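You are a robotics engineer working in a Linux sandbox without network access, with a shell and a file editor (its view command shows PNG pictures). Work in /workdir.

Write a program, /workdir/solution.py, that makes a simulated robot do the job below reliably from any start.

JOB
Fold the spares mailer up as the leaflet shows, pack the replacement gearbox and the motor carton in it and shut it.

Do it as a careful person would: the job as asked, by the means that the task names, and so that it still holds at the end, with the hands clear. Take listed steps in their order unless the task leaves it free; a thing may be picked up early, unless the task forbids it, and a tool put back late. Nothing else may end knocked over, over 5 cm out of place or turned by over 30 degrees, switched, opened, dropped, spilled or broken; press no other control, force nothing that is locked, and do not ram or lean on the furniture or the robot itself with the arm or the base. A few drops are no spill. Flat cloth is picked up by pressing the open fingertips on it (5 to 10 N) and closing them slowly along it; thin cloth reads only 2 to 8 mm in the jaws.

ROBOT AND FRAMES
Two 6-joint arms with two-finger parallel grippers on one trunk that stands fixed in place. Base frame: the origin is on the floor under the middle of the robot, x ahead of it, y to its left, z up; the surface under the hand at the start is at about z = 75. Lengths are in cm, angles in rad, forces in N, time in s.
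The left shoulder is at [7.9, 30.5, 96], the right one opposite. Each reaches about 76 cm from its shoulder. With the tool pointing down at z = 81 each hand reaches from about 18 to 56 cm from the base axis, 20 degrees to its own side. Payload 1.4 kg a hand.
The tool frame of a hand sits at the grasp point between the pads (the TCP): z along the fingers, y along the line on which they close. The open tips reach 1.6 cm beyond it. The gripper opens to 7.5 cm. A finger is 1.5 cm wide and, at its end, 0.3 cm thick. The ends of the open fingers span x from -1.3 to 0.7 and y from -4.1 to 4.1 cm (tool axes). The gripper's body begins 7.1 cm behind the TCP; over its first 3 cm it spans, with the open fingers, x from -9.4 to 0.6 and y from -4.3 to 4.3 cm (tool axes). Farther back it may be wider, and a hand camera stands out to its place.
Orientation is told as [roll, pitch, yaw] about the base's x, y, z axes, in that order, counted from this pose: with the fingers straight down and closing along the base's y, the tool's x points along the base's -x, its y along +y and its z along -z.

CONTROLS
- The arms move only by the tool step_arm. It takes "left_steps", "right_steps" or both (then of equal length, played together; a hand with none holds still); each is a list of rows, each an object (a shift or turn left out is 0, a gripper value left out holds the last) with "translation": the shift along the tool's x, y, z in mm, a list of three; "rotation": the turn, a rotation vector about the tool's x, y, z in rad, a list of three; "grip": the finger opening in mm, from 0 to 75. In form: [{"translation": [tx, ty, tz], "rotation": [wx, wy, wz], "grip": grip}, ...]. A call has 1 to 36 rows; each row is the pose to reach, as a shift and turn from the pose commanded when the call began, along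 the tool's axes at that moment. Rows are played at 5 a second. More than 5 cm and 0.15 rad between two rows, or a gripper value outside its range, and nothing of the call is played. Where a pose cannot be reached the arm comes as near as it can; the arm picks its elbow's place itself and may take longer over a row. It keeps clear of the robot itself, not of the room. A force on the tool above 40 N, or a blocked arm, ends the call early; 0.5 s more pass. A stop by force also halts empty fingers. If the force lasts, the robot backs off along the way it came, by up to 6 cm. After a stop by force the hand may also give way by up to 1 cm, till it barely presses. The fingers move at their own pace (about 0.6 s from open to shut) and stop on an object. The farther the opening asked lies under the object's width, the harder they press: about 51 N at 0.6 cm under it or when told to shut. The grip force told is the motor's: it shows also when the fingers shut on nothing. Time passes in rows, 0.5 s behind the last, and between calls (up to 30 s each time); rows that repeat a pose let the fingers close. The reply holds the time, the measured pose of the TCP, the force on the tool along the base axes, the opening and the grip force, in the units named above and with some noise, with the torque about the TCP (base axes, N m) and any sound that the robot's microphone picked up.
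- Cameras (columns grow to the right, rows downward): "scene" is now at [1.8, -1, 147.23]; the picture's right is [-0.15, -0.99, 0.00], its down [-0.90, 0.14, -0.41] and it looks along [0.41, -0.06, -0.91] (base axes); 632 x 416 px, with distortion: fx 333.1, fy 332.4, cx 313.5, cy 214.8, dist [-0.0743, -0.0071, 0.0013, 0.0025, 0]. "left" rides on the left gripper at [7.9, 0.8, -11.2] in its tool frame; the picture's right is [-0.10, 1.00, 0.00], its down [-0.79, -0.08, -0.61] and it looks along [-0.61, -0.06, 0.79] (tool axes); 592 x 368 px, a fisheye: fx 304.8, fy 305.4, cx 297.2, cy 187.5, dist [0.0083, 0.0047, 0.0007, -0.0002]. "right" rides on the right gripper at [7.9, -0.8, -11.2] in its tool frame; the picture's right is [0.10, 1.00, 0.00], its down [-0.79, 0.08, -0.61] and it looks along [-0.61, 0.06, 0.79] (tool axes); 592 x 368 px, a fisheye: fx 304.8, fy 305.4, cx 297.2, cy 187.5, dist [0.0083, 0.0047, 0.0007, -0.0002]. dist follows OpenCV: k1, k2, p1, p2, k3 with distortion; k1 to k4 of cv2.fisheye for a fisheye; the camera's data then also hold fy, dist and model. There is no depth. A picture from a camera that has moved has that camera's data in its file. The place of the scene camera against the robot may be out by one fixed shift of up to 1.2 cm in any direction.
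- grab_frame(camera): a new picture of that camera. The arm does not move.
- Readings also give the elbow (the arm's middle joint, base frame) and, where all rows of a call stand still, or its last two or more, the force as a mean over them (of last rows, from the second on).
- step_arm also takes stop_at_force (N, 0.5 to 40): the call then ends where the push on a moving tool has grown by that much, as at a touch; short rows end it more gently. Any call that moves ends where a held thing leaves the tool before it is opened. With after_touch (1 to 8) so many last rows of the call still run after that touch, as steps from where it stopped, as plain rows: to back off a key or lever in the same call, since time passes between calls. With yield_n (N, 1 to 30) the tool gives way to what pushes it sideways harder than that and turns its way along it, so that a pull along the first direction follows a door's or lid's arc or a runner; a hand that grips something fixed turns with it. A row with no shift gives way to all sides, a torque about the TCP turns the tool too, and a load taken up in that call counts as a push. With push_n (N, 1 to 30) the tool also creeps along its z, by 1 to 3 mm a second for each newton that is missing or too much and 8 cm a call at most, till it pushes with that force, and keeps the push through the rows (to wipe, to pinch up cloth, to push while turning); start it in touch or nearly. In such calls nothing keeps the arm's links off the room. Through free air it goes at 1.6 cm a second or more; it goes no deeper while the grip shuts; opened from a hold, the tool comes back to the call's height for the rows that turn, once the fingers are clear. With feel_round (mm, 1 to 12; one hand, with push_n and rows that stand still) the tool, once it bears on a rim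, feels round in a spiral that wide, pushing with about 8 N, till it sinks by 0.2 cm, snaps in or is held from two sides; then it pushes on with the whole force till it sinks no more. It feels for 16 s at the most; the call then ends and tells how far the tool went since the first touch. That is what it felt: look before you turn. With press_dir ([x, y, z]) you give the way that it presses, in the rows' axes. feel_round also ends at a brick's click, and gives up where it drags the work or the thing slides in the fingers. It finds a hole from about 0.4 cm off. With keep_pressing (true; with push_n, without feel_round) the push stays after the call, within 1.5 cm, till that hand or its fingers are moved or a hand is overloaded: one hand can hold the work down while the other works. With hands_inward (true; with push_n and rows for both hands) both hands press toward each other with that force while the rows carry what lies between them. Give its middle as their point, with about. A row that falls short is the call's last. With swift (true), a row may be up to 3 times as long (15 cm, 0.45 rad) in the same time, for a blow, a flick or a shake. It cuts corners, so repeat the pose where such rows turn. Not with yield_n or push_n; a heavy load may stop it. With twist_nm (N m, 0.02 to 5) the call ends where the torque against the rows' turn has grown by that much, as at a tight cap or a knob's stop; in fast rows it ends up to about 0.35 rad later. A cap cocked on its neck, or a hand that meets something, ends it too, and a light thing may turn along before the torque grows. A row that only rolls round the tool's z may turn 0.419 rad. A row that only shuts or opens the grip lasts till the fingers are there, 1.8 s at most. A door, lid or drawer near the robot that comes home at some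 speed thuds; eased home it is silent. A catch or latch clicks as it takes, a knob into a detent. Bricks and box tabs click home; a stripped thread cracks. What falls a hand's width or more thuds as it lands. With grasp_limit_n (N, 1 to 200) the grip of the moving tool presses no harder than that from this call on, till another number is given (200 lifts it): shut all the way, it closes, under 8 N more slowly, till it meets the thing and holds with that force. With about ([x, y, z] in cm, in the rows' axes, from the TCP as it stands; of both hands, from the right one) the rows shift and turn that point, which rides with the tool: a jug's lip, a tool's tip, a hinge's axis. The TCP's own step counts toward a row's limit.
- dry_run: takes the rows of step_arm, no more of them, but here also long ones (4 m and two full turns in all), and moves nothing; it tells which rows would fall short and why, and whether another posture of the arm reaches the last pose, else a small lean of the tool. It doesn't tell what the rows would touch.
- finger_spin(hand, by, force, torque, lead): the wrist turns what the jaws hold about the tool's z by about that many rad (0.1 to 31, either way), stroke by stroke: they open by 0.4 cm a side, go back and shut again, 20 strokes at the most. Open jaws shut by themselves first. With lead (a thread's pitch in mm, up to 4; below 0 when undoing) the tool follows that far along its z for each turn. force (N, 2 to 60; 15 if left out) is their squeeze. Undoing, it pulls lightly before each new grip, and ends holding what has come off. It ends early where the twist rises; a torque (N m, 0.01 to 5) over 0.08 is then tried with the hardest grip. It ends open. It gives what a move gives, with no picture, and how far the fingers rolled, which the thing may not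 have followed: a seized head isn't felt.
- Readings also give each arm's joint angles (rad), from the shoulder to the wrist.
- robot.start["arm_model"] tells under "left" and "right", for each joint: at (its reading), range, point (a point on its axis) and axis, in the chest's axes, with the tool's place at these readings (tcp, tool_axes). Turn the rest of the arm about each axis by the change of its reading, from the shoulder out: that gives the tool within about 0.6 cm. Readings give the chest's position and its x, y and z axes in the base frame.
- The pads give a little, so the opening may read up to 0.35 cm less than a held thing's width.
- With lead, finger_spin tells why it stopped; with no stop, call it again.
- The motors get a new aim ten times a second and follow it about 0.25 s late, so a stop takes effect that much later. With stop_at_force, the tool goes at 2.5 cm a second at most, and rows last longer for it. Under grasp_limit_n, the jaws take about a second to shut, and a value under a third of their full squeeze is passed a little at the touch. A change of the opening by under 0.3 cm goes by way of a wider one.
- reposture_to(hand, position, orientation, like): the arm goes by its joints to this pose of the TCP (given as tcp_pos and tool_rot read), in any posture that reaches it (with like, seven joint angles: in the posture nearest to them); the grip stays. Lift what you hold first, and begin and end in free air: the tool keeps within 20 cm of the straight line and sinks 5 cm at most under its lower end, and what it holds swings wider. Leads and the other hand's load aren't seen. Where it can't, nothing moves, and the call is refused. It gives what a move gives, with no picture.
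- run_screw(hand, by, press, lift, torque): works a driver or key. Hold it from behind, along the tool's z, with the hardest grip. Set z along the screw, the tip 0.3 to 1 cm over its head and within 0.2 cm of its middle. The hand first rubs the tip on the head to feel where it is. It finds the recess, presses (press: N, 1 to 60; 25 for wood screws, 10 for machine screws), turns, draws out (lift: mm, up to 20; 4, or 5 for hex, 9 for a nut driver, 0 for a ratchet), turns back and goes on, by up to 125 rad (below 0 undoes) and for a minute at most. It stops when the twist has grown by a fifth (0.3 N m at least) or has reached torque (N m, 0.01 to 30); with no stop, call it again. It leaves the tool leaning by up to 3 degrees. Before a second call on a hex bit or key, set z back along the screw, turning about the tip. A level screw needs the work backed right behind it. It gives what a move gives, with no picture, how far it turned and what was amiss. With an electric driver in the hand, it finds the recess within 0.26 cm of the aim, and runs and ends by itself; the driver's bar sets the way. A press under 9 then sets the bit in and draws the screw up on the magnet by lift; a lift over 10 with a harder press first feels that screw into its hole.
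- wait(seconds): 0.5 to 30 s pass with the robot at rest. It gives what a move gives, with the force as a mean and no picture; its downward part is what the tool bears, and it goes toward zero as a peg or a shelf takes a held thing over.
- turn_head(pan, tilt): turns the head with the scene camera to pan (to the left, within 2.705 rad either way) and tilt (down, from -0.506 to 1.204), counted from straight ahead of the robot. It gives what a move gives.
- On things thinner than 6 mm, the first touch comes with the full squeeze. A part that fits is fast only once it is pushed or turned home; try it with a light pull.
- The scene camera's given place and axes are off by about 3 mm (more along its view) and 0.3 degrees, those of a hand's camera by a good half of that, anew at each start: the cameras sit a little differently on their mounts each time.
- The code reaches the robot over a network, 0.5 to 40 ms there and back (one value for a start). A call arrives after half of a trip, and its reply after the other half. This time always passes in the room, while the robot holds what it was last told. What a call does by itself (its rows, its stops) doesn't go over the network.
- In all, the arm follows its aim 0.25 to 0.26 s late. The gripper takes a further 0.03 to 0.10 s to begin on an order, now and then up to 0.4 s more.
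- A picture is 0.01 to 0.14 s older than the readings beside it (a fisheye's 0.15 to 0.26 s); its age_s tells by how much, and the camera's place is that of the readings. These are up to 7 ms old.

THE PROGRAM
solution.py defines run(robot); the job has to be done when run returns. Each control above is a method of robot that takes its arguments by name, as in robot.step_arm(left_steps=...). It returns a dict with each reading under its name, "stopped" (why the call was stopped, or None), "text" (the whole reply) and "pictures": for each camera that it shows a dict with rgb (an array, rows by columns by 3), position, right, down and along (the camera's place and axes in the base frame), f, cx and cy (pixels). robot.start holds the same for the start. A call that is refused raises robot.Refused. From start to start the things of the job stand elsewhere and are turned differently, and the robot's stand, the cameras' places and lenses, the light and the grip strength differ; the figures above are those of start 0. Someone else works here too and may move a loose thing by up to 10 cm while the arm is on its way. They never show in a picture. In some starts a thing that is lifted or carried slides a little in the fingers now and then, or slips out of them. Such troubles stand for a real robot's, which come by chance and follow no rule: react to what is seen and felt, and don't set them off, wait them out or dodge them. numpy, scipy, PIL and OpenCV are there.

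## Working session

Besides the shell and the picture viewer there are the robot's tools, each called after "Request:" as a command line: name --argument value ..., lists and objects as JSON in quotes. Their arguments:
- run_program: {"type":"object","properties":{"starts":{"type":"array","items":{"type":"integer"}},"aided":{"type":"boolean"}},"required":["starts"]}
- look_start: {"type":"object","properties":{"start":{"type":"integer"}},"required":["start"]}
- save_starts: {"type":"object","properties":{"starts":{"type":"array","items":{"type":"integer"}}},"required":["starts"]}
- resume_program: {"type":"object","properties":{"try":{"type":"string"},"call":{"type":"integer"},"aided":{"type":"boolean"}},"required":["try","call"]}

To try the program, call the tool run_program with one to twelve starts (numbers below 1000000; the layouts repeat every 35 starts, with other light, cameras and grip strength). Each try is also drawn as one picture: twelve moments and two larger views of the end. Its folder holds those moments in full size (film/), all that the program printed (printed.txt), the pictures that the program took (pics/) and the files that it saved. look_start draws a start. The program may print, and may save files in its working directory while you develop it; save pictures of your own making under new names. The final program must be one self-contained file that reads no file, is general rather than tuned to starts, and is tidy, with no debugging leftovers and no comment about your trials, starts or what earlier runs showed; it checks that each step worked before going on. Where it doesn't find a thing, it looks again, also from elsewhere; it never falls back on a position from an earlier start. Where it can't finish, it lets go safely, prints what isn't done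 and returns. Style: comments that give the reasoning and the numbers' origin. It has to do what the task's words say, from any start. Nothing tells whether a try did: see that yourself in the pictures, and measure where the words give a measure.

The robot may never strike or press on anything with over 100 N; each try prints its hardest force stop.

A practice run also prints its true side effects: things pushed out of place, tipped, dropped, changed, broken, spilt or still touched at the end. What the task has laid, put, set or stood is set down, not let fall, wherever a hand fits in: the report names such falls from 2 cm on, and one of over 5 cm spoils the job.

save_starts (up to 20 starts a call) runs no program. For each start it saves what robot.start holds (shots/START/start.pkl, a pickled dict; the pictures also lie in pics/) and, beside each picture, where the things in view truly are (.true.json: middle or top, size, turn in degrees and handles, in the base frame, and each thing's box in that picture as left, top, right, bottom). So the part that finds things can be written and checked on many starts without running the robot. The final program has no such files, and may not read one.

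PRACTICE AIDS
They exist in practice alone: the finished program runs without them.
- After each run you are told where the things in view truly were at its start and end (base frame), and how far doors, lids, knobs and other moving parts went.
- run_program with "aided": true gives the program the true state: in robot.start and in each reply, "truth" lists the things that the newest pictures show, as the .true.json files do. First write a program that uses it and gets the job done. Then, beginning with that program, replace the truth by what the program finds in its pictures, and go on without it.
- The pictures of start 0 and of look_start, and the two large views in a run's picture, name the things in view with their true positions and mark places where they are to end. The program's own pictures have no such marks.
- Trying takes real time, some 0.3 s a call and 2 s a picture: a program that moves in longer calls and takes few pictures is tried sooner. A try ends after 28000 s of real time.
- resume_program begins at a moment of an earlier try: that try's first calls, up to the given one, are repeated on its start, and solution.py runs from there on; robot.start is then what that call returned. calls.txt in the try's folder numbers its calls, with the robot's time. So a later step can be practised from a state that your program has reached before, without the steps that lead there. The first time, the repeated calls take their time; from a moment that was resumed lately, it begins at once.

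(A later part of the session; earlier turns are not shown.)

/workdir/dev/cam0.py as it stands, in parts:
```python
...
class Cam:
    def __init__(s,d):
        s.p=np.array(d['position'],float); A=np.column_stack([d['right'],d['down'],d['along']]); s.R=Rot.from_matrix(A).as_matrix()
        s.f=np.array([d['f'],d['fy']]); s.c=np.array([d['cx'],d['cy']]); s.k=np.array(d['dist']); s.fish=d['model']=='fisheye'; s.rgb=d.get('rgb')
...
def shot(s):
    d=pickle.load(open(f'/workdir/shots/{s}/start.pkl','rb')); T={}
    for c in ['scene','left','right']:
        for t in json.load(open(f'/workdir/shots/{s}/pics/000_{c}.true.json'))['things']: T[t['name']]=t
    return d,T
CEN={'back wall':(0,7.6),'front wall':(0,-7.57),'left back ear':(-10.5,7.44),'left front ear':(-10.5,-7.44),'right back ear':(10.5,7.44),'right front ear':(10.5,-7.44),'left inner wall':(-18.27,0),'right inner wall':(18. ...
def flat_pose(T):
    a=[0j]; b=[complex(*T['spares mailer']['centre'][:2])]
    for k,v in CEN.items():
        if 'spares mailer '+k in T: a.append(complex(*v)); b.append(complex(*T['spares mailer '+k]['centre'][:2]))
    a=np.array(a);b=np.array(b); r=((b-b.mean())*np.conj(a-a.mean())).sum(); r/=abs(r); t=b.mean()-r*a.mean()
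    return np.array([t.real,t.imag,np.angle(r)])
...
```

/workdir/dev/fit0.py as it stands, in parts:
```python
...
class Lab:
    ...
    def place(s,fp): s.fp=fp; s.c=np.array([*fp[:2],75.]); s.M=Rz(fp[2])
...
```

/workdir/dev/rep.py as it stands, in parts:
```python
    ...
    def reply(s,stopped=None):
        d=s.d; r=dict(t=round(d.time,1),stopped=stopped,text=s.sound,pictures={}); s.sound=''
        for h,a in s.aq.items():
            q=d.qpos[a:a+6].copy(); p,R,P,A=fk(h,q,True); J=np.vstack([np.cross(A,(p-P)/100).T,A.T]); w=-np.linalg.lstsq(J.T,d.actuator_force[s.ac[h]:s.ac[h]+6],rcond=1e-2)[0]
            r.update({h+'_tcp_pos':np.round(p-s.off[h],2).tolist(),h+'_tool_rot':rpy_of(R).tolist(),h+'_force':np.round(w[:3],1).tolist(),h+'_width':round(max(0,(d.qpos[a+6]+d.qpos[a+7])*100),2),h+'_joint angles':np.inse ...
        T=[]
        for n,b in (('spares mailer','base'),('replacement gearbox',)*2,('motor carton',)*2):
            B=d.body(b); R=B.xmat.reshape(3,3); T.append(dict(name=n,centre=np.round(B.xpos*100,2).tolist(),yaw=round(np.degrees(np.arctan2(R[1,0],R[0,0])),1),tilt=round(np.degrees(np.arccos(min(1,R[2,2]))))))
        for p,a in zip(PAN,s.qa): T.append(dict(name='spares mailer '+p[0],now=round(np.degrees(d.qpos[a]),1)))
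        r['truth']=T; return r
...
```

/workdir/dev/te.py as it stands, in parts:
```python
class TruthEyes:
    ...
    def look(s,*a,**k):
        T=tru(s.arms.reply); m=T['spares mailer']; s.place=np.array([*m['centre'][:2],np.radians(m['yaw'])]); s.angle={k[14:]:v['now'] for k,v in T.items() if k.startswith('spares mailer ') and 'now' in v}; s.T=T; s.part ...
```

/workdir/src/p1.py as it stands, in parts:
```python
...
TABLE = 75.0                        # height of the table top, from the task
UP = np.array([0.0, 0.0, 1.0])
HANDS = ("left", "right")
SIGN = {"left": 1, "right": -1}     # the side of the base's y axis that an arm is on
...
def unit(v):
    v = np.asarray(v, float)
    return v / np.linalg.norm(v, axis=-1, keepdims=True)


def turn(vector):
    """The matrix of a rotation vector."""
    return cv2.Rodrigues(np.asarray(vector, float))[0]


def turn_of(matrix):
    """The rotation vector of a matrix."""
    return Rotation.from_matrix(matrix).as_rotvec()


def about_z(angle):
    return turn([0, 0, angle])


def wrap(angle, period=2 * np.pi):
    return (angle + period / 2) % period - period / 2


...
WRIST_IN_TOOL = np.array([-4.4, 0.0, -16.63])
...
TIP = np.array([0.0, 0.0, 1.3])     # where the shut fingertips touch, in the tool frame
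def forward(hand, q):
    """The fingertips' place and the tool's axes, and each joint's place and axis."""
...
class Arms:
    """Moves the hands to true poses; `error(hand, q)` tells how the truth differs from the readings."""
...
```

View /workdir/tmp/m.png

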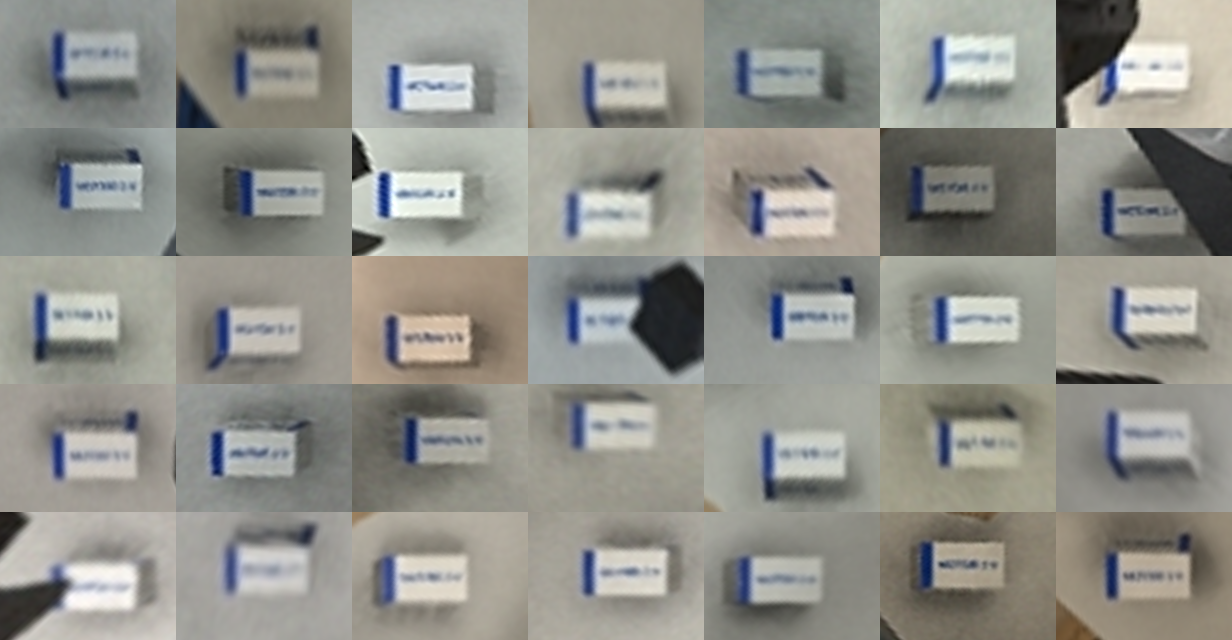

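```bash
cd /workdir && cat > src/p2.py <<'E'


# ---------------------------------------------------------------------------------- the mailer

CARD = 0.25                         # the card's thickness, as the jaws read it


def mirrored(half):
    return half + [(-x, y) for x, y in reversed(half)]


def cut_blank():
    """Each panel's parent, a point of its crease, the way it points from there, and its outline.

    Measured on hand camera pictures of the flat blank: x runs along the base, y toward the lid.
    """
    ear = np.array([(8.49, 4.95), (12.2, 5.05), (12.65, 5.4), (12.65, 8.7), (10.3, 10.22), (8.49, 10.3)])
    panels = {
        "base": (None, (0, 0), (1, 0), mirrored([(8.83, -4.65), (8.83, 4.65)])),
        "front wall": ("base", (0, -4.65), (0, -1),
                       mirrored([(8.49, -4.65), (8.49, -10.5), (1.1, -10.5), (0.5, -9.5)])),
        "back wall": ("base", (0, 4.65), (0, 1), mirrored([(8.49, 4.65), (8.49, 10.53)])),
        "lid": ("back wall", (0, 10.53), (0, 1), mirrored([(7.7, 10.53), (7.7, 19.5)])),
        "tuck flap": ("lid", (0, 19.5), (0, 1),
                      mirrored([(7.25, 19.5), (7.25, 22.65), (7.08, 23.5), (6.6, 24.2), (5.9, 24.68), (5.05, 24.85)]))}
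    on_each_side = {
        "front ear": ("front wall", 8.49, ear * [1, -1]),
        "back ear": ("back wall", 8.49, ear),
        "wing": ("lid", 7.7, [(7.7, 10.85), (8.7, 10.9), (10.2, 11.7), (11.5, 12.9), (12.65, 14.6),
                              (12.65, 17.1), (7.7, 18.9)]),
        "outer wall": ("base", 8.83, [(8.83, -4.75), (14.72, -4.75), (14.72, 4.75), (8.83, 4.75)]),
        "wall top": ("outer wall", 14.72, [(14.72, -4.4), (15.41, -4.37), (15.41, 4.37), (14.72, 4.4)]),
        "inner wall": ("wall top", 15.41, [(15.41, -4.37), (21.05, -4.1), (21.05, -1), (21.35, -0.9),
                                           (21.35, 0.9), (21.05, 1), (21.05, 4.1), (15.41, 4.37)])}
    for side in HANDS:              # left and right as the robot sees them when the front wall faces it
        s = -SIGN[side]
        for name, (parent, crease, outline) in on_each_side.items():
            parent = parent if parent in panels else f"{side} {parent}"
            panels[f"{side} {name}"] = (parent, (s * crease, 0), (s, 0), np.array(outline) * [s, 1])
    return {name: (parent, *(np.insert(np.array(v, float), 2, 0, -1) for v in rest))
            for name, (parent, *rest) in panels.items()}


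PANELS = cut_blank()


def fold(place, angle):
    """Each panel's corners and normal, for a mailer at `place` (x, y, yaw) with its creases at `angle`."""
    frames, panels = {None: (about_z(place[2]), np.array([place[0], place[1], TABLE + CARD / 2]))}, {}
    for name, (parent, point, way, outline) in PANELS.items():
        axes, origin = frames[parent]
        bent = axes @ turn(np.radians(angle.get(name, 0)) * np.array([way[1], -way[0], 0]))
        frames[name] = bent, origin + (axes - bent) @ point
        panels[name] = outline @ bent.T + frames[name][1], bent[:, 2]
    return panels


def rim_of_blank():
    """Points 4 mm apart on the flat blank's rim, and the rim's outward normals there."""
    outlines = [outline for *_, outline in PANELS.values()]

    def on_card(point):
        return any(cv2.pointPolygonTest(np.float32(o[:, :2]), tuple(point[:2]), True) > -0.3 for o in outlines)

    rim = []
    for outline in outlines:
        for a, b in zip(outline, np.roll(outline, 1, 0)):
            count, normal = int(np.linalg.norm(b - a) / 0.4), np.cross(unit(b - a), UP)
            points = [a + (b - a) * (k + 0.5) / count for k in range(count)]
            rim += [(point, n) for point in points for n in (normal, -normal) if not on_card(point + 0.8 * n)]
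    return np.array(rim).transpose(1, 0, 2)


RIM, RIM_NORMALS = rim_of_blank()
PARTS = {"gearbox": (11.4, 2.6, 2.1), "motor carton": (5.2, 2.8, 2.0)}      # length, width, height


# ------------------------------------------------------------------------------------- seeing

PER_CM = 4                          # pixels of the map, about what the head camera resolves
CORNER = np.array([-66.0, 0.0])     # y and x of the map's first pixel: y runs along rows, x down columns
MAP_X, MAP_Y = np.mgrid[CORNER[1]:96:1 / PER_CM, CORNER[0]:70:1 / PER_CM]


def on_map(points):
    return (np.asarray(points)[..., 1::-1] - CORNER) * PER_CM


def paint(polygons, shape=MAP_X.shape, fine=1):
    """How much of each pixel the polygons (in pixels) cover, drawn `fine` times finer."""
    canvas = np.zeros((shape[0] * fine, shape[1] * fine), np.uint8)
    for polygon in polygons:
        cv2.fillPoly(canvas, [np.int32(np.round(16 * ((polygon + 0.5) * fine - 0.5)))], 255, shift=4)
    return cv2.resize(canvas, shape[::-1], interpolation=cv2.INTER_AREA) / np.float32(255)


def blur(image, sigma):
    return cv2.GaussianBlur(np.float32(image), (0, 0), sigma)


def distance_from(mask):
    """Each map pixel's distance in cm from the nearest pixel of the mask."""
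    return cv2.distanceTransform(np.uint8(~mask), cv2.DIST_L2, 5) / PER_CM


def brownness(rgb, sample):
    """0 for the table's hue and 1 for the card's; both are learnt from the pixels `sample`."""
    hue = np.log((rgb[..., 0] + 4) / (rgb[..., 2] + 4))
    lit = hue[sample & (rgb[..., 0] > 0.55 * np.percentile(rgb[sample, 0], 90))]
    table, card = np.percentile(lit, [20, 95])
    for _ in range(5):
        split = (table + card) / 2
        table, card = np.median(lit[lit <= split]), np.median(lit[lit >= split])
    return (hue - table) / max(card - table, 0.2)


class Camera:
    """A picture and the place it was taken from."""

    def __init__(self, picture):
        self.rgb, self.position = np.float32(picture["rgb"]), np.array(picture["position"], float)
        self.axes = turn(turn_of(np.column_stack([picture[axis] for axis in ("right", "down", "along")])))
        self.lens = picture

    def pixels(self, points, shift=np.zeros(6)):
        """Where points appear when the camera is moved and turned by `shift`."""
        x, y, z = np.moveaxis((points - self.position - shift[:3]) @ turn(shift[3:]) @ self.axes, -1, 0)
        k = self.lens["dist"]
        if self.lens["model"] == "fisheye":
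            radius = np.hypot(x, y) + 1e-9
            angle = np.arctan2(radius, z)
            gain = angle * np.polyval([*k[::-1], 1], np.minimum(angle, 1.5) ** 2) / radius
            u, v = x * gain, y * gain
        else:
            x, y = x / np.maximum(z, 1e-3), y / np.maximum(z, 1e-3)
            r2 = np.minimum(x * x + y * y, 2.0)
            gain = np.polyval([k[4], k[1], k[0], 1], r2)
            u = x * gain + 2 * k[2] * x * y + k[3] * (r2 + 2 * x * x)
            v = y * gain + 2 * k[3] * x * y + k[2] * (r2 + 2 * y * y)
        return np.stack([u * self.lens["f"] + self.lens["cx"], v * self.lens["fy"] + self.lens["cy"]], -1)

    def overhead(self, height=0.0):
        """The picture as a map of the plane at `height` over the table."""
        pixels = self.pixels(np.stack([MAP_X, MAP_Y, np.full_like(MAP_X, TABLE + height)], -1))
        return cv2.remap(self.rgb, np.float32(pixels), None, cv2.INTER_LINEAR)

    def cast(self, points, height=0.0):
        """Where points show on that map."""
        rays = points - self.position
        return on_map(self.position + rays * (TABLE + height - self.position[2]) / np.minimum(rays[..., 2:], -5))


class Calibration:
    """How each hand's true pose differs from its readings, learnt from its camera's views of the blank.

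    The difference is taken as a sum of small causes, each scaled to its usual size: zero errors
    of the joints, the mounts of the gripper and of the shoulder, and sag under the links' weight.
    """
    CAUSES = 21

    def __init__(self):
        self.mean = {hand: np.zeros(self.CAUSES) for hand in HANDS}
        self.spread = {hand: np.eye(self.CAUSES) for hand in HANDS}

    @staticmethod
    def effects(hand, q, point=None):
        """How each cause shifts (cm) and turns (rad) a point of the hand, the fingertips if none is given."""
        tip, axes, places, spins = forward(hand, q)
        point = tip if point is None else point

        def turning(about, through):
            return np.radians(np.vstack([np.cross(about, point - through).T, about.T]))

        # The links' weights (N) and middles, and from them the torque (N m) on each joint.
        weights = np.array([14.4, 9.6, 4.6, 3.9, 6.9])
        middles = np.vstack([(places[1:5] + places[2:6]) / 2, tip + axes @ [-4.4, 0, -10.3]])
        load = [weights[j - 1:] @ np.cross(UP, middles[j - 1:] - places[j]) @ spins[j] / 100 for j in range(1, 5)]
        joints, still = turning(spins, places), np.zeros((3, 3))
        return np.hstack([1.5 * joints, 0.15 * np.vstack([axes, still]), 0.3 * turning(axes.T, tip),
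                          np.vstack([np.eye(3), still]), turning(np.eye(3)[:2], places[0]),
                          joints[:, 1:5] * (np.array(load) - [7, 5, 0.5, 0]) * [0.1, 0.1, 0.5, 0.5]])

    def __call__(self, hand, q):
        return self.effects(hand, q) @ self.mean[hand]

    def correct(self, hand, q, camera):
        shift = self.effects(hand, q, camera.position) @ self.mean[hand]
        camera.position, camera.axes = camera.position + shift[:3], turn(shift[3:]) @ camera.axes

    def learn(self, hand, q, camera, place):
        """Take in one view of the flat blank at `place`; tells whether its rim was found."""
        effects, spread = self.effects(hand, q, camera.position), self.spread[hand]
        self.correct(hand, q, camera)
        # What the causes leave unexplained in a single view: about 1 mm and 0.2 degrees.
        doubt = effects @ spread @ effects.T + np.diag([0.08] * 3 + [0.0035] * 3) ** 2
        shift, noise, found = self.fit_rim(camera, place, 4 * doubt)
        surprise = shift @ np.linalg.solve(doubt + noise, shift)
        note(f'#rim {hand} {found} surprise {surprise:.0f} {np.round(shift * [1, 1, 1, 57, 57, 57], 2).tolist()}', 0)
        if found < 70 or surprise > 60:
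            return False
        gain = spread @ effects.T @ np.linalg.inv(doubt + noise)
        self.mean[hand] = self.mean[hand] + gain @ shift
        self.spread[hand] = spread - gain @ effects @ spread
        return True

    @staticmethod
    def fit_rim(camera, place, doubt):
        """The camera's shift that lays the rim on the card's edges, its covariance, and how many points fit."""
        rgb = blur(camera.rgb, 0.8)
        light = rgb.sum(-1) / np.percentile(rgb.sum(-1), 90)
        brown = brownness(rgb, light > 0)
        card = np.float32(brown * light / np.median(light[brown > min(0.6, np.percentile(brown, 99))]))
        square = np.ones((9, 9), np.uint8)
        fingers = cv2.dilate(cv2.erode(np.uint8(light < 0.42), square), square, iterations=2)
        points = RIM @ about_z(place[2]).T + [place[0], place[1], TABLE + CARD]
        outward = RIM_NORMALS @ about_z(place[2]).T
        shift, prior = np.zeros(6), np.linalg.inv(doubt)
        for reach in (60, 45, 30, 20, 12, 8, 5, 4, 4):      # pixels; 6 degrees are 32 of them
            seen = camera.pixels(points, shift)
            normal = unit(camera.pixels(points + 0.05 * np.cross(UP, outward), shift) - seen) @ [[0, 1], [-1, 0]]
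            steps = np.arange(-reach - 1.5, reach + 1.6, 0.5)
            line = np.float32(seen[:, None] + steps[:, None] * normal[:, None])
            value = cv2.remap(card, line, None, cv2.INTER_LINEAR)
            hidden = cv2.remap(fingers, line, None, cv2.INTER_NEAREST, borderValue=1) > 0
            drop = np.where(hidden[:, :-6] | hidden[:, 6:], 0, value[:, :-6] - value[:, 6:]).clip(1e-3)
            steps = steps[3:-3]
            nearest = steps[(drop.clip(0, 0.8) * (1 - 0.4 * abs(steps) / reach)).argmax(1)]
            drop *= abs(steps - nearest[:, None]) <= 3
            edge = seen + normal * ((drop ** 4) @ steps / (drop ** 4).sum(1))[:, None]
            clear, scatter = drop.max(1) > 0.3, max(0.7, reach / 5)
            for _ in range(3):
                misses = np.array([((camera.pixels(points, shift + 1e-4 * step) - edge) * normal).sum(1)
                                   for step in np.eye(7, 6, -1)])
                slopes = (misses[1:] - misses[0]) / 1e-4
                weight = clear / (scatter ** 2 + misses[0] ** 2) / 4        # neighbours err alike
                knowledge = slopes * weight @ slopes.T + prior
                shift = shift - np.linalg.solve(knowledge, slopes * weight @ misses[0] + prior @ shift)
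        return shift, np.linalg.inv(knowledge), np.sum(clear & (abs(misses[0]) < 1))


class Eyes:
    """Follows the mailer with the head camera: its `place` and each crease's `angle` in degrees."""

    def __init__(self, arms):
        self.arms, self.place, self.angle = arms, None, dict.fromkeys(PANELS, 0.0)
        self.rise = 0.0                                 # how much higher the camera is than it says
        self.backdrop = np.zeros(MAP_X.shape, bool)     # other brown things, such as the leaflet's drawings

    def snap(self):
        self.camera = Camera(self.arms.robot.grab_frame(camera="scene")["pictures"]["scene"])
        self.camera.position[2] += self.rise
        self.develop()

    def develop(self):
        """Sort the map's pixels into card, not card, and those that tell nothing."""
        self.rgb = blur(self.camera.overhead(), 0.6)
        middle = (abs(MAP_X - 42) < 18) & (abs(MAP_Y) < 35)
        brown = brownness(self.rgb, middle)
        self.card = np.clip(1.6 * brown - 0.3, 0, 1)
        self.light = self.rgb[..., 1] / np.percentile(self.rgb[middle, 1], 80)
        self.hidden = self.robot_mask()
        covered = self.hidden | (distance_from((self.light < 0.3) & (brown < 0.4)) < 0.6)
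        self.telling = np.where(self.card > 0.5, ~self.backdrop, ~covered)

    def robot_mask(self):
        """The map's pixels that the arms may hide, from hulls a little wider than their parts."""
        cube = np.array(list(np.ndindex(2, 2, 2))) * 2 - 1
        ball = np.vstack([unit(cube), np.eye(3), -np.eye(3)])
        parts = []
        for hand in HANDS:
            tip, _, places, _ = forward(hand, self.arms.joints(hand))
            pose = self.arms.pose(hand)
            jaw = pose.grip / 2

            def on_tool(*points):
                return [pose.tip + pose.axes @ (np.array([x, s * y, z]) - TIP) for x, y, z in points for s in (1, -1)]

            joints = places + pose.tip - tip
            parts += [(joints[1:3], 8), (joints[2:4], 9), (joints[3:5], 7.5),
                      (on_tool(WRIST_IN_TOOL, (-4.4, 0, -10)), 5),
                      (on_tool((0.7, jaw, 1.3), (-0.4, jaw, 1.3), (0.7, jaw + 2.3, -6), (-7.5, jaw + 2.3, -5.2)), 1),
                      (on_tool((0.6, 4.9, -7), (-9.4, 4.9, -7), (0.6, 4.9, -10), (-9.4, 4.9, -10)), 1.2),
                      (on_tool((0, 0.5, -9.5), (8.3, 0.8, -12)), 2), (on_tool((8.3, 0.8, -12)), 3.2)]
        return paint([cv2.convexHull(np.float32(self.camera.cast(np.vstack([p + radius * ball for p in points]))))
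                      for points, radius in parts]) > 0

    def outline(self, place, angle):
        """Both faces of every panel as polygons on the map."""
        return [self.camera.cast(corners + face * normal) for corners, normal in fold(place, angle).values()
                for face in (-CARD / 2, CARD / 2)]

    def fit(self, place, angle, leeway, start=None):
        """Lay the mailer's outline on the card pixels; gives the cost, the place and the angles.

        The creases in `leeway` may differ from `angle` by about so many degrees, and begin at `start`.
        """
        names = list(leeway)
        reach = np.vstack(self.outline(place, angle) + self.outline(place, self.angle))
        low = np.int32(np.clip(reach.min(0) - 6 * PER_CM, 0, np.array(MAP_X.shape[::-1]) - 2))
        high = np.int32(np.maximum(reach.max(0) + 6 * PER_CM, low + 2))
        window = np.s_[low[1]:high[1], low[0]:high[0]]
        card, telling = self.card[window], self.telling[window]

        def miss(values, sigma):
            polygons = self.outline(values[:3], {**angle, **dict(zip(names, values[3:]))})
            return blur((paint([p - low for p in polygons], card.shape, 3) - card) * telling, sigma).ravel()

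        expected = np.array([*place, *(angle[name] for name in names)], float)
        values = np.array([*place, *((start or angle)[name] for name in names)], float)
        prior = 1 / np.array([3, 3, 0.2, *leeway.values()]) ** 2
        nudges = np.array([0.12, 0.12, 0.01] + [1.5] * len(names))
        for sigma in (5, 5, 5, 5, 2.5, 2.5, 2.5, 1, 1, 1):
            now = miss(values, sigma)
            nudges = -nudges                                # one-sided slopes err less when they alternate
            slopes = np.array([miss(values + step, sigma) - now for step in np.diag(nudges)]) / nudges[:, None]
            step = np.linalg.solve(slopes @ slopes.T + np.diag(prior), slopes @ now + prior * (values - expected))
            values = values - np.clip(step, -15 * abs(nudges), 15 * abs(nudges))
        cost = np.sum(miss(values, 1) ** 2) + prior @ (values - expected) ** 2
        return cost / PER_CM ** 2, values[:3], {**angle, **dict(zip(names, values[3:]))}

    def search(self, near, angle):
        """The likeliest places of the mailer on the whole table, one for each sixth of a turn."""
        evidence = np.float32((2 * self.card - 1) * self.telling)
        evidence[(MAP_X > 78) | (abs(MAP_Y) > 52)] = -0.5           # beyond the table's free part
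        evidence, found = np.pad(evidence, 60), []
        for yaw in np.radians(np.arange(0, 360, 6)):
            polygons = self.outline([*near[:2], yaw], angle)
            low, high = np.vstack(polygons).min(0), np.vstack(polygons).max(0)
            shape = paint([p - low + 8 for p in polygons], tuple(np.int32(high - low)[::-1] + 16))
            _, score, _, at = cv2.minMaxLoc(cv2.matchTemplate(evidence, 2 * shape - (blur(shape, 3) > 0.02), cv2.TM_CCORR))
            found.append((score, *(near[:2] + (at - low - 52)[::-1] / PER_CM), yaw))
        return [np.array(best[1:]) for best in sorted((max(found[k:k + 10]) for k in range(0, 60, 10)), reverse=True)]

    def find_blank(self):
        """Find the flat blank, and from its size on the map the head camera's true height."""
        self.snap()
        cost, self.place, _ = min((self.fit(place, self.angle, {}) for place in self.search([40, 0], self.angle)[:2]),
                                  key=lambda fit: fit[0])
        told, rises, costs = self.camera.position[2] - self.rise, (-2, -1, 0, 1, 2), []
        for rise in rises:
            self.camera.position[2] = told + rise
            self.develop()
            costs.append(self.fit(self.place, self.angle, {})[0])
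        curve = np.polyfit(rises, costs, 2)
        self.rise = np.clip(-curve[1] / (2 * max(curve[0], 1e-3)), -1.8, 1.8)
        self.camera.position[2] = told + self.rise
        self.develop()
        cost, self.place, _ = self.fit(self.place, self.angle, {})
        blank = distance_from(paint(self.outline(self.place, self.angle)) > 0)
        self.backdrop = distance_from((self.card > 0.5) & (blank > 1.5)) < 0.6
        return cost

    def find_part(self, name, camera=None):
        """Where a part lies (x, y, yaw) and how well its picture matches there, from -1 to 1."""
        length, width, height = PARTS[name]
        camera, dark = camera or self.camera, name == "gearbox"
        # The gearbox is black all over; the carton has a white top with a blue band at one end.
        rgb = camera.overhead(height / 2 if dark else height)
        light = rgb / np.percentile(rgb[(rgb[..., 1] > 0) & (self.card < 0.5) & (abs(MAP_X - 42) < 18)], 80, axis=0)
        if dark:
            likely = blur(light[..., 1], 2) < 0.4
        else:
            likely = distance_from(blur(light[..., 2] - 1.25 * light[..., 0], 1) > 0.1) < 2.8
            likely &= blur(light[..., 1], 3) > 0.65
        likely &= (abs(MAP_X - 43) < 28) & (abs(MAP_Y) < 62) & ~self.hidden
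        size, best = int(length + 4) * PER_CM + 1, (-1, 0, 0, 0)
        x, y = (np.mgrid[:size, :size] - size // 2) / PER_CM
        red = np.pad(np.float32(light[..., 0]), size // 2)
        for yaw in np.radians(np.arange(0, 180 if dark else 360, 3 if dark else 5)):
            along, across = x * np.cos(yaw) + y * np.sin(yaw), y * np.cos(yaw) - x * np.sin(yaw)
            outside = np.maximum(abs(along) - length / 2, abs(across) - width / 2)
            shape = -1.0 * (outside < 0.3) if dark else (outside < 0) * np.where(along < 0.75 - length / 2, -2, 1)
            score = cv2.matchTemplate(red, blur(shape, 1), cv2.TM_CCOEFF_NORMED, mask=np.float32(outside < 1.4))
            _, score, _, at = cv2.minMaxLoc(np.where(likely & (score <= 1), score, -1))
            best = max(best, (score, MAP_X[at[::-1]], MAP_Y[at[::-1]], yaw))
        return np.array(best[1:]), best[0]
E
cat > dev/off.py <<'E'
"""offline: eyes on saved pictures"""
import sys,time,pickle
_g={}; exec(open('/workdir/dev/cam0.py').read(),_g); shot,flat_pose=_g['shot'],_g['flat_pose']
for f in ('p1','p2','p3'): exec(open(f'/workdir/src/{f}.py').read())
np.set_printoptions(precision=2,suppress=True,linewidth=200)
def note(*a): pass
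class Fake:
    def __init__(s,d): s.start=d
    def grab_frame(s,camera): return s.start
def eyes_of(d): return Eyes(Arms(Fake(d),Calibration()))
def show(E,crop=None):
    im=np.uint8(E.rgb[...,::-1].clip(0,255)).copy(); im[~E.telling]=im[~E.telling]*.6+[60,0,60]; im=cv2.resize(im,None,fx=2,fy=2)
    for p in E.outline(E.place,E.angle)[1::2]: cv2.polylines(im,[np.int32((p*2+.5)*16)],True,(0,255,0),1,cv2.LINE_AA,4)
    if crop: c=np.int32(on_map(E.place)*2); im=np.pad(im,((300,300),(300,300),(0,0)))[c[1]+300-crop+60:c[1]+300+crop+60,c[0]+300-crop:c[0]+300+crop]
    return im[::-1,::-1].copy()
def sheet(O,n,sc=1):
    O=O+[0*O[0]]*(-len(O)%n); cv2.imwrite('/workdir/tmp/m.png',cv2.resize(np.vstack([np.hstack(O[i:i+n]) for i in range(0,len(O),n)]),None,fx=sc,fy=sc,interpolation=cv2.INTER_AREA))
E
cat > tmp/a.py <<'E'
exec(open('/workdir/dev/off.py').read())
O=[]
for s in range(35):
    d,T=shot(s); E=eyes_of(d); t=time.time(); c=E.find_blank(); p=flat_pose(T); e=E.place-p; t1=time.time()-t
    o=f'{s} cost {c:.1f} rise {E.rise:.1f} err {e[:2]} {np.degrees(wrap(e[2])):.1f}'
    for n,k in (('gearbox','replacement gearbox'),('motor carton',)*2):
        q,sc=E.find_part(n); o+=f" | {sc:.2f} {np.round(q[:2]-T[k]['centre'][:2]-e[:2],1)} {wrap(np.degrees(q[2])-T[k]['yaw'],180):.0f}"
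    print(o,f'{t1:.1f} {time.time()-t-t1:.1f}'); O.append(show(E))
sheet(O[:9],3,.55)
E
python3 tmp/a.py
```

```text
0 cost 41.6 rise 0.8 err [ 0.56 -0.87] -0.5 | 0.92 [-0.   0.6] 0 | 0.75 [-0.4 -0.2] 6 0.8 4.2
1 cost 2.1 rise 0.2 err [1.08 0.51] -0.0 | 0.92 [0.1 0.1] -1 | 0.78 [ 0.1 -0.5] -3 0.8 3.9
2 cost 1.9 rise 0.5 err [1.34 1.17] -0.0 | 0.61 [-23.5   1.1] 63 | 0.80 [-0.1 -0.2] -2 0.7 3.6
3 cost 4.3 rise 1.2 err [-0.56  0.07] 0.4 | 0.93 [0.2 0.5] -1 | 0.77 [ 0.3 -0.1] 3 0.7 3.5
4 cost 1.8 rise -0.3 err [0.43 0.72] 0.2 | 0.67 [-26.2 -63.7] 8 | 0.73 [ 0.3 -0.2] 1 0.7 3.6
5 cost 4.9 rise -0.2 err [ 0.24 -0.38] 0.1 | 0.67 [-21.  -53.7] -16 | 0.78 [0.  0.1] 9 0.7 3.6
6 cost 4.8 rise 0.8 err [ 0.49 -0.18] 0.2 | 0.92 [0.  0.3] 0 | 0.50 [-11.9  52.6] 86 0.7 4.1
7 cost 8.7 rise 1.1 err [1.08 0.89] -0.0 | 0.85 [-0.2  0.9] 1 | 0.76 [-0.2 -0.4] -1 0.9 4.2
8 cost 5.4 rise 1.5 err [ 1.5  -1.06] -0.2 | 0.56 [-19.    8.2] 66 | 0.77 [-0.4 -0.3] 3 0.8 4.1
9 cost 10.2 rise 1.8 err [ 2.07 -0.8 ] 0.4 | 0.55 [-23.1   0.9] 45 | -1.00 [-41.3  36.4] 35 0.8 4.1
10 cost 5.1 rise 0.7 err [2.15 0.14] -0.4 | 0.88 [0.9 0.6] 1 | 0.70 [ 0.2 -0.3] -7 0.8 4.2
11 cost 4.0 rise -0.1 err [ 0.15 -1.13] 0.2 | 0.91 [-0.   0.2] 2 | 0.81 [ 0.1 -0.2] -2 0.8 4.2
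12 cost 4.3 rise 1.8 err [1.14 0.75] 0.1 | 0.87 [-0.6  0.1] -2 | 0.78 [ 0.  -0.1] 0 0.8 4.2
13 cost 34.6 rise 0.7 err [1.33 0.89] -0.1 | 0.87 [-0.4  0.4] 0 | 0.61 [-1.2  0.1] 9 0.8 4.2
14 cost 1.9 rise -0.3 err [0.28 0.71] -0.0 | 0.83 [-0.2 -0.2] 0 | 0.73 [-0.1 -0. ] 2 0.8 4.2
15 cost 6.8 rise 0.2 err [-0.55  0.5 ] 0.4 | 0.62 [-20.2  -4.3] -16 | 0.52 [-13.6  67.1] -80 0.8 4.2
16 cost 3.4 rise -0.1 err [0.69 1.37] -0.0 | 0.91 [0.1 0.3] -1 | 0.76 [-0.2 -0.2] 0 0.8 4.3
17 cost 3.2 rise 0.9 err [ 0.08 -0.7 ] 0.2 | 0.94 [-0.2  0.1] -2 | 0.59 [0.3 0.2] 4 0.8 4.2
18 cost 59.9 rise 0.5 err [1.37 1.05] -0.1 | 0.64 [ 16.9 -41.3] -49 | 0.75 [-0.4 -0.2] -1 0.8 4.2
19 cost 1.9 rise -0.5 err [0.15 0.08] 0.3 | 0.61 [-20.7 -40.6] -64 | 0.90 [0. 0.] 3 0.8 4.0
20 cost 24.5 rise 1.8 err [ 0.71 -0.74] -0.3 | 0.62 [-29.    1.1] -73 | 0.50 [-22.6  67.4] -7 0.7 4.0
21 cost 3.0 rise -0.2 err [0.41 0.22] -0.0 | 0.61 [-21.5 -61. ] 41 | 0.51 [-19.4  68.7] -62 0.8 4.2
22 cost 1.7 rise -0.1 err [ 0.63 -0.26] 0.0 | 0.89 [0.1 0.3] -3 | 0.75 [ 0.  -0.2] -1 0.8 4.2
23 cost 70.0 rise 0.8 err [1.39 0.27] -0.7 | 0.61 [ -1.1 -49.8] 22 | 0.74 [-0.4 -0.5] -2 0.8 4.1
24 cost 2.2 rise 0.9 err [0.46 1.23] -0.1 | 0.92 [0.2 0.1] 1 | 0.84 [-0.2 -0.1] -6 0.8 4.1
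25 cost 2.5 rise 0.7 err [-0.27 -0.47] -0.0 | 0.88 [0.1 0.1] 1 | 0.71 [ 0.1 -0.2] 3 0.7 4.2
26 cost 11.7 rise 0.4 err [0.96 0.34] -0.1 | 0.54 [-15.3 -57.2] -47 | 0.71 [-0.2 -0.2] -8 0.8 4.1
27 cost 81.4 rise 0.8 err [ 0.62 -1.16] -0.5 | 0.85 [-0.4  0.7] 0 | 0.75 [-0.  -0.4] 6 0.8 4.1
28 cost 10.4 rise 1.2 err [0.96 0.33] 0.2 | 0.95 [-0.   0.2] 0 | -1.00 [-46.4  34.1] 55 0.7 4.1
29 cost 2.2 rise 0.7 err [ 0.1  -0.01] -0.0 | 0.62 [-17.2  23. ] -61 | 0.73 [ 0.1 -0.1] -2 0.8 3.5
30 cost 1.9 rise 0.1 err [-0.59  0.72] -0.1 | 0.95 [-0.1  0.2] -2 | 0.87 [-0.2  0.1] 1 0.6 3.5
31 cost 2.1 rise -0.0 err [-0.51  0.23] 0.1 | 0.69 [-23.  -54.3] -71 | 0.83 [-0.1 -0.2] -1 0.6 3.5
32 cost 4.1 rise 1.4 err [0.17 0.29] 0.1 | 0.82 [-1.3 -0. ] 1 | 0.80 [-0.3 -0.4] 1 0.6 3.4
33 cost 24.6 rise 1.5 err [1.12 0.87] -0.2 | 0.60 [-29.6 -61.8] -21 | 0.82 [-0.4 -0.4] 0 0.6 3.4
34 cost 5.1 rise -0.3 err [0.13 0.44] 0.1 | 0.92 [-0.2  0.1] 2 | 0.75 [-0.1 -0. ] -3 0.6 3.4
```

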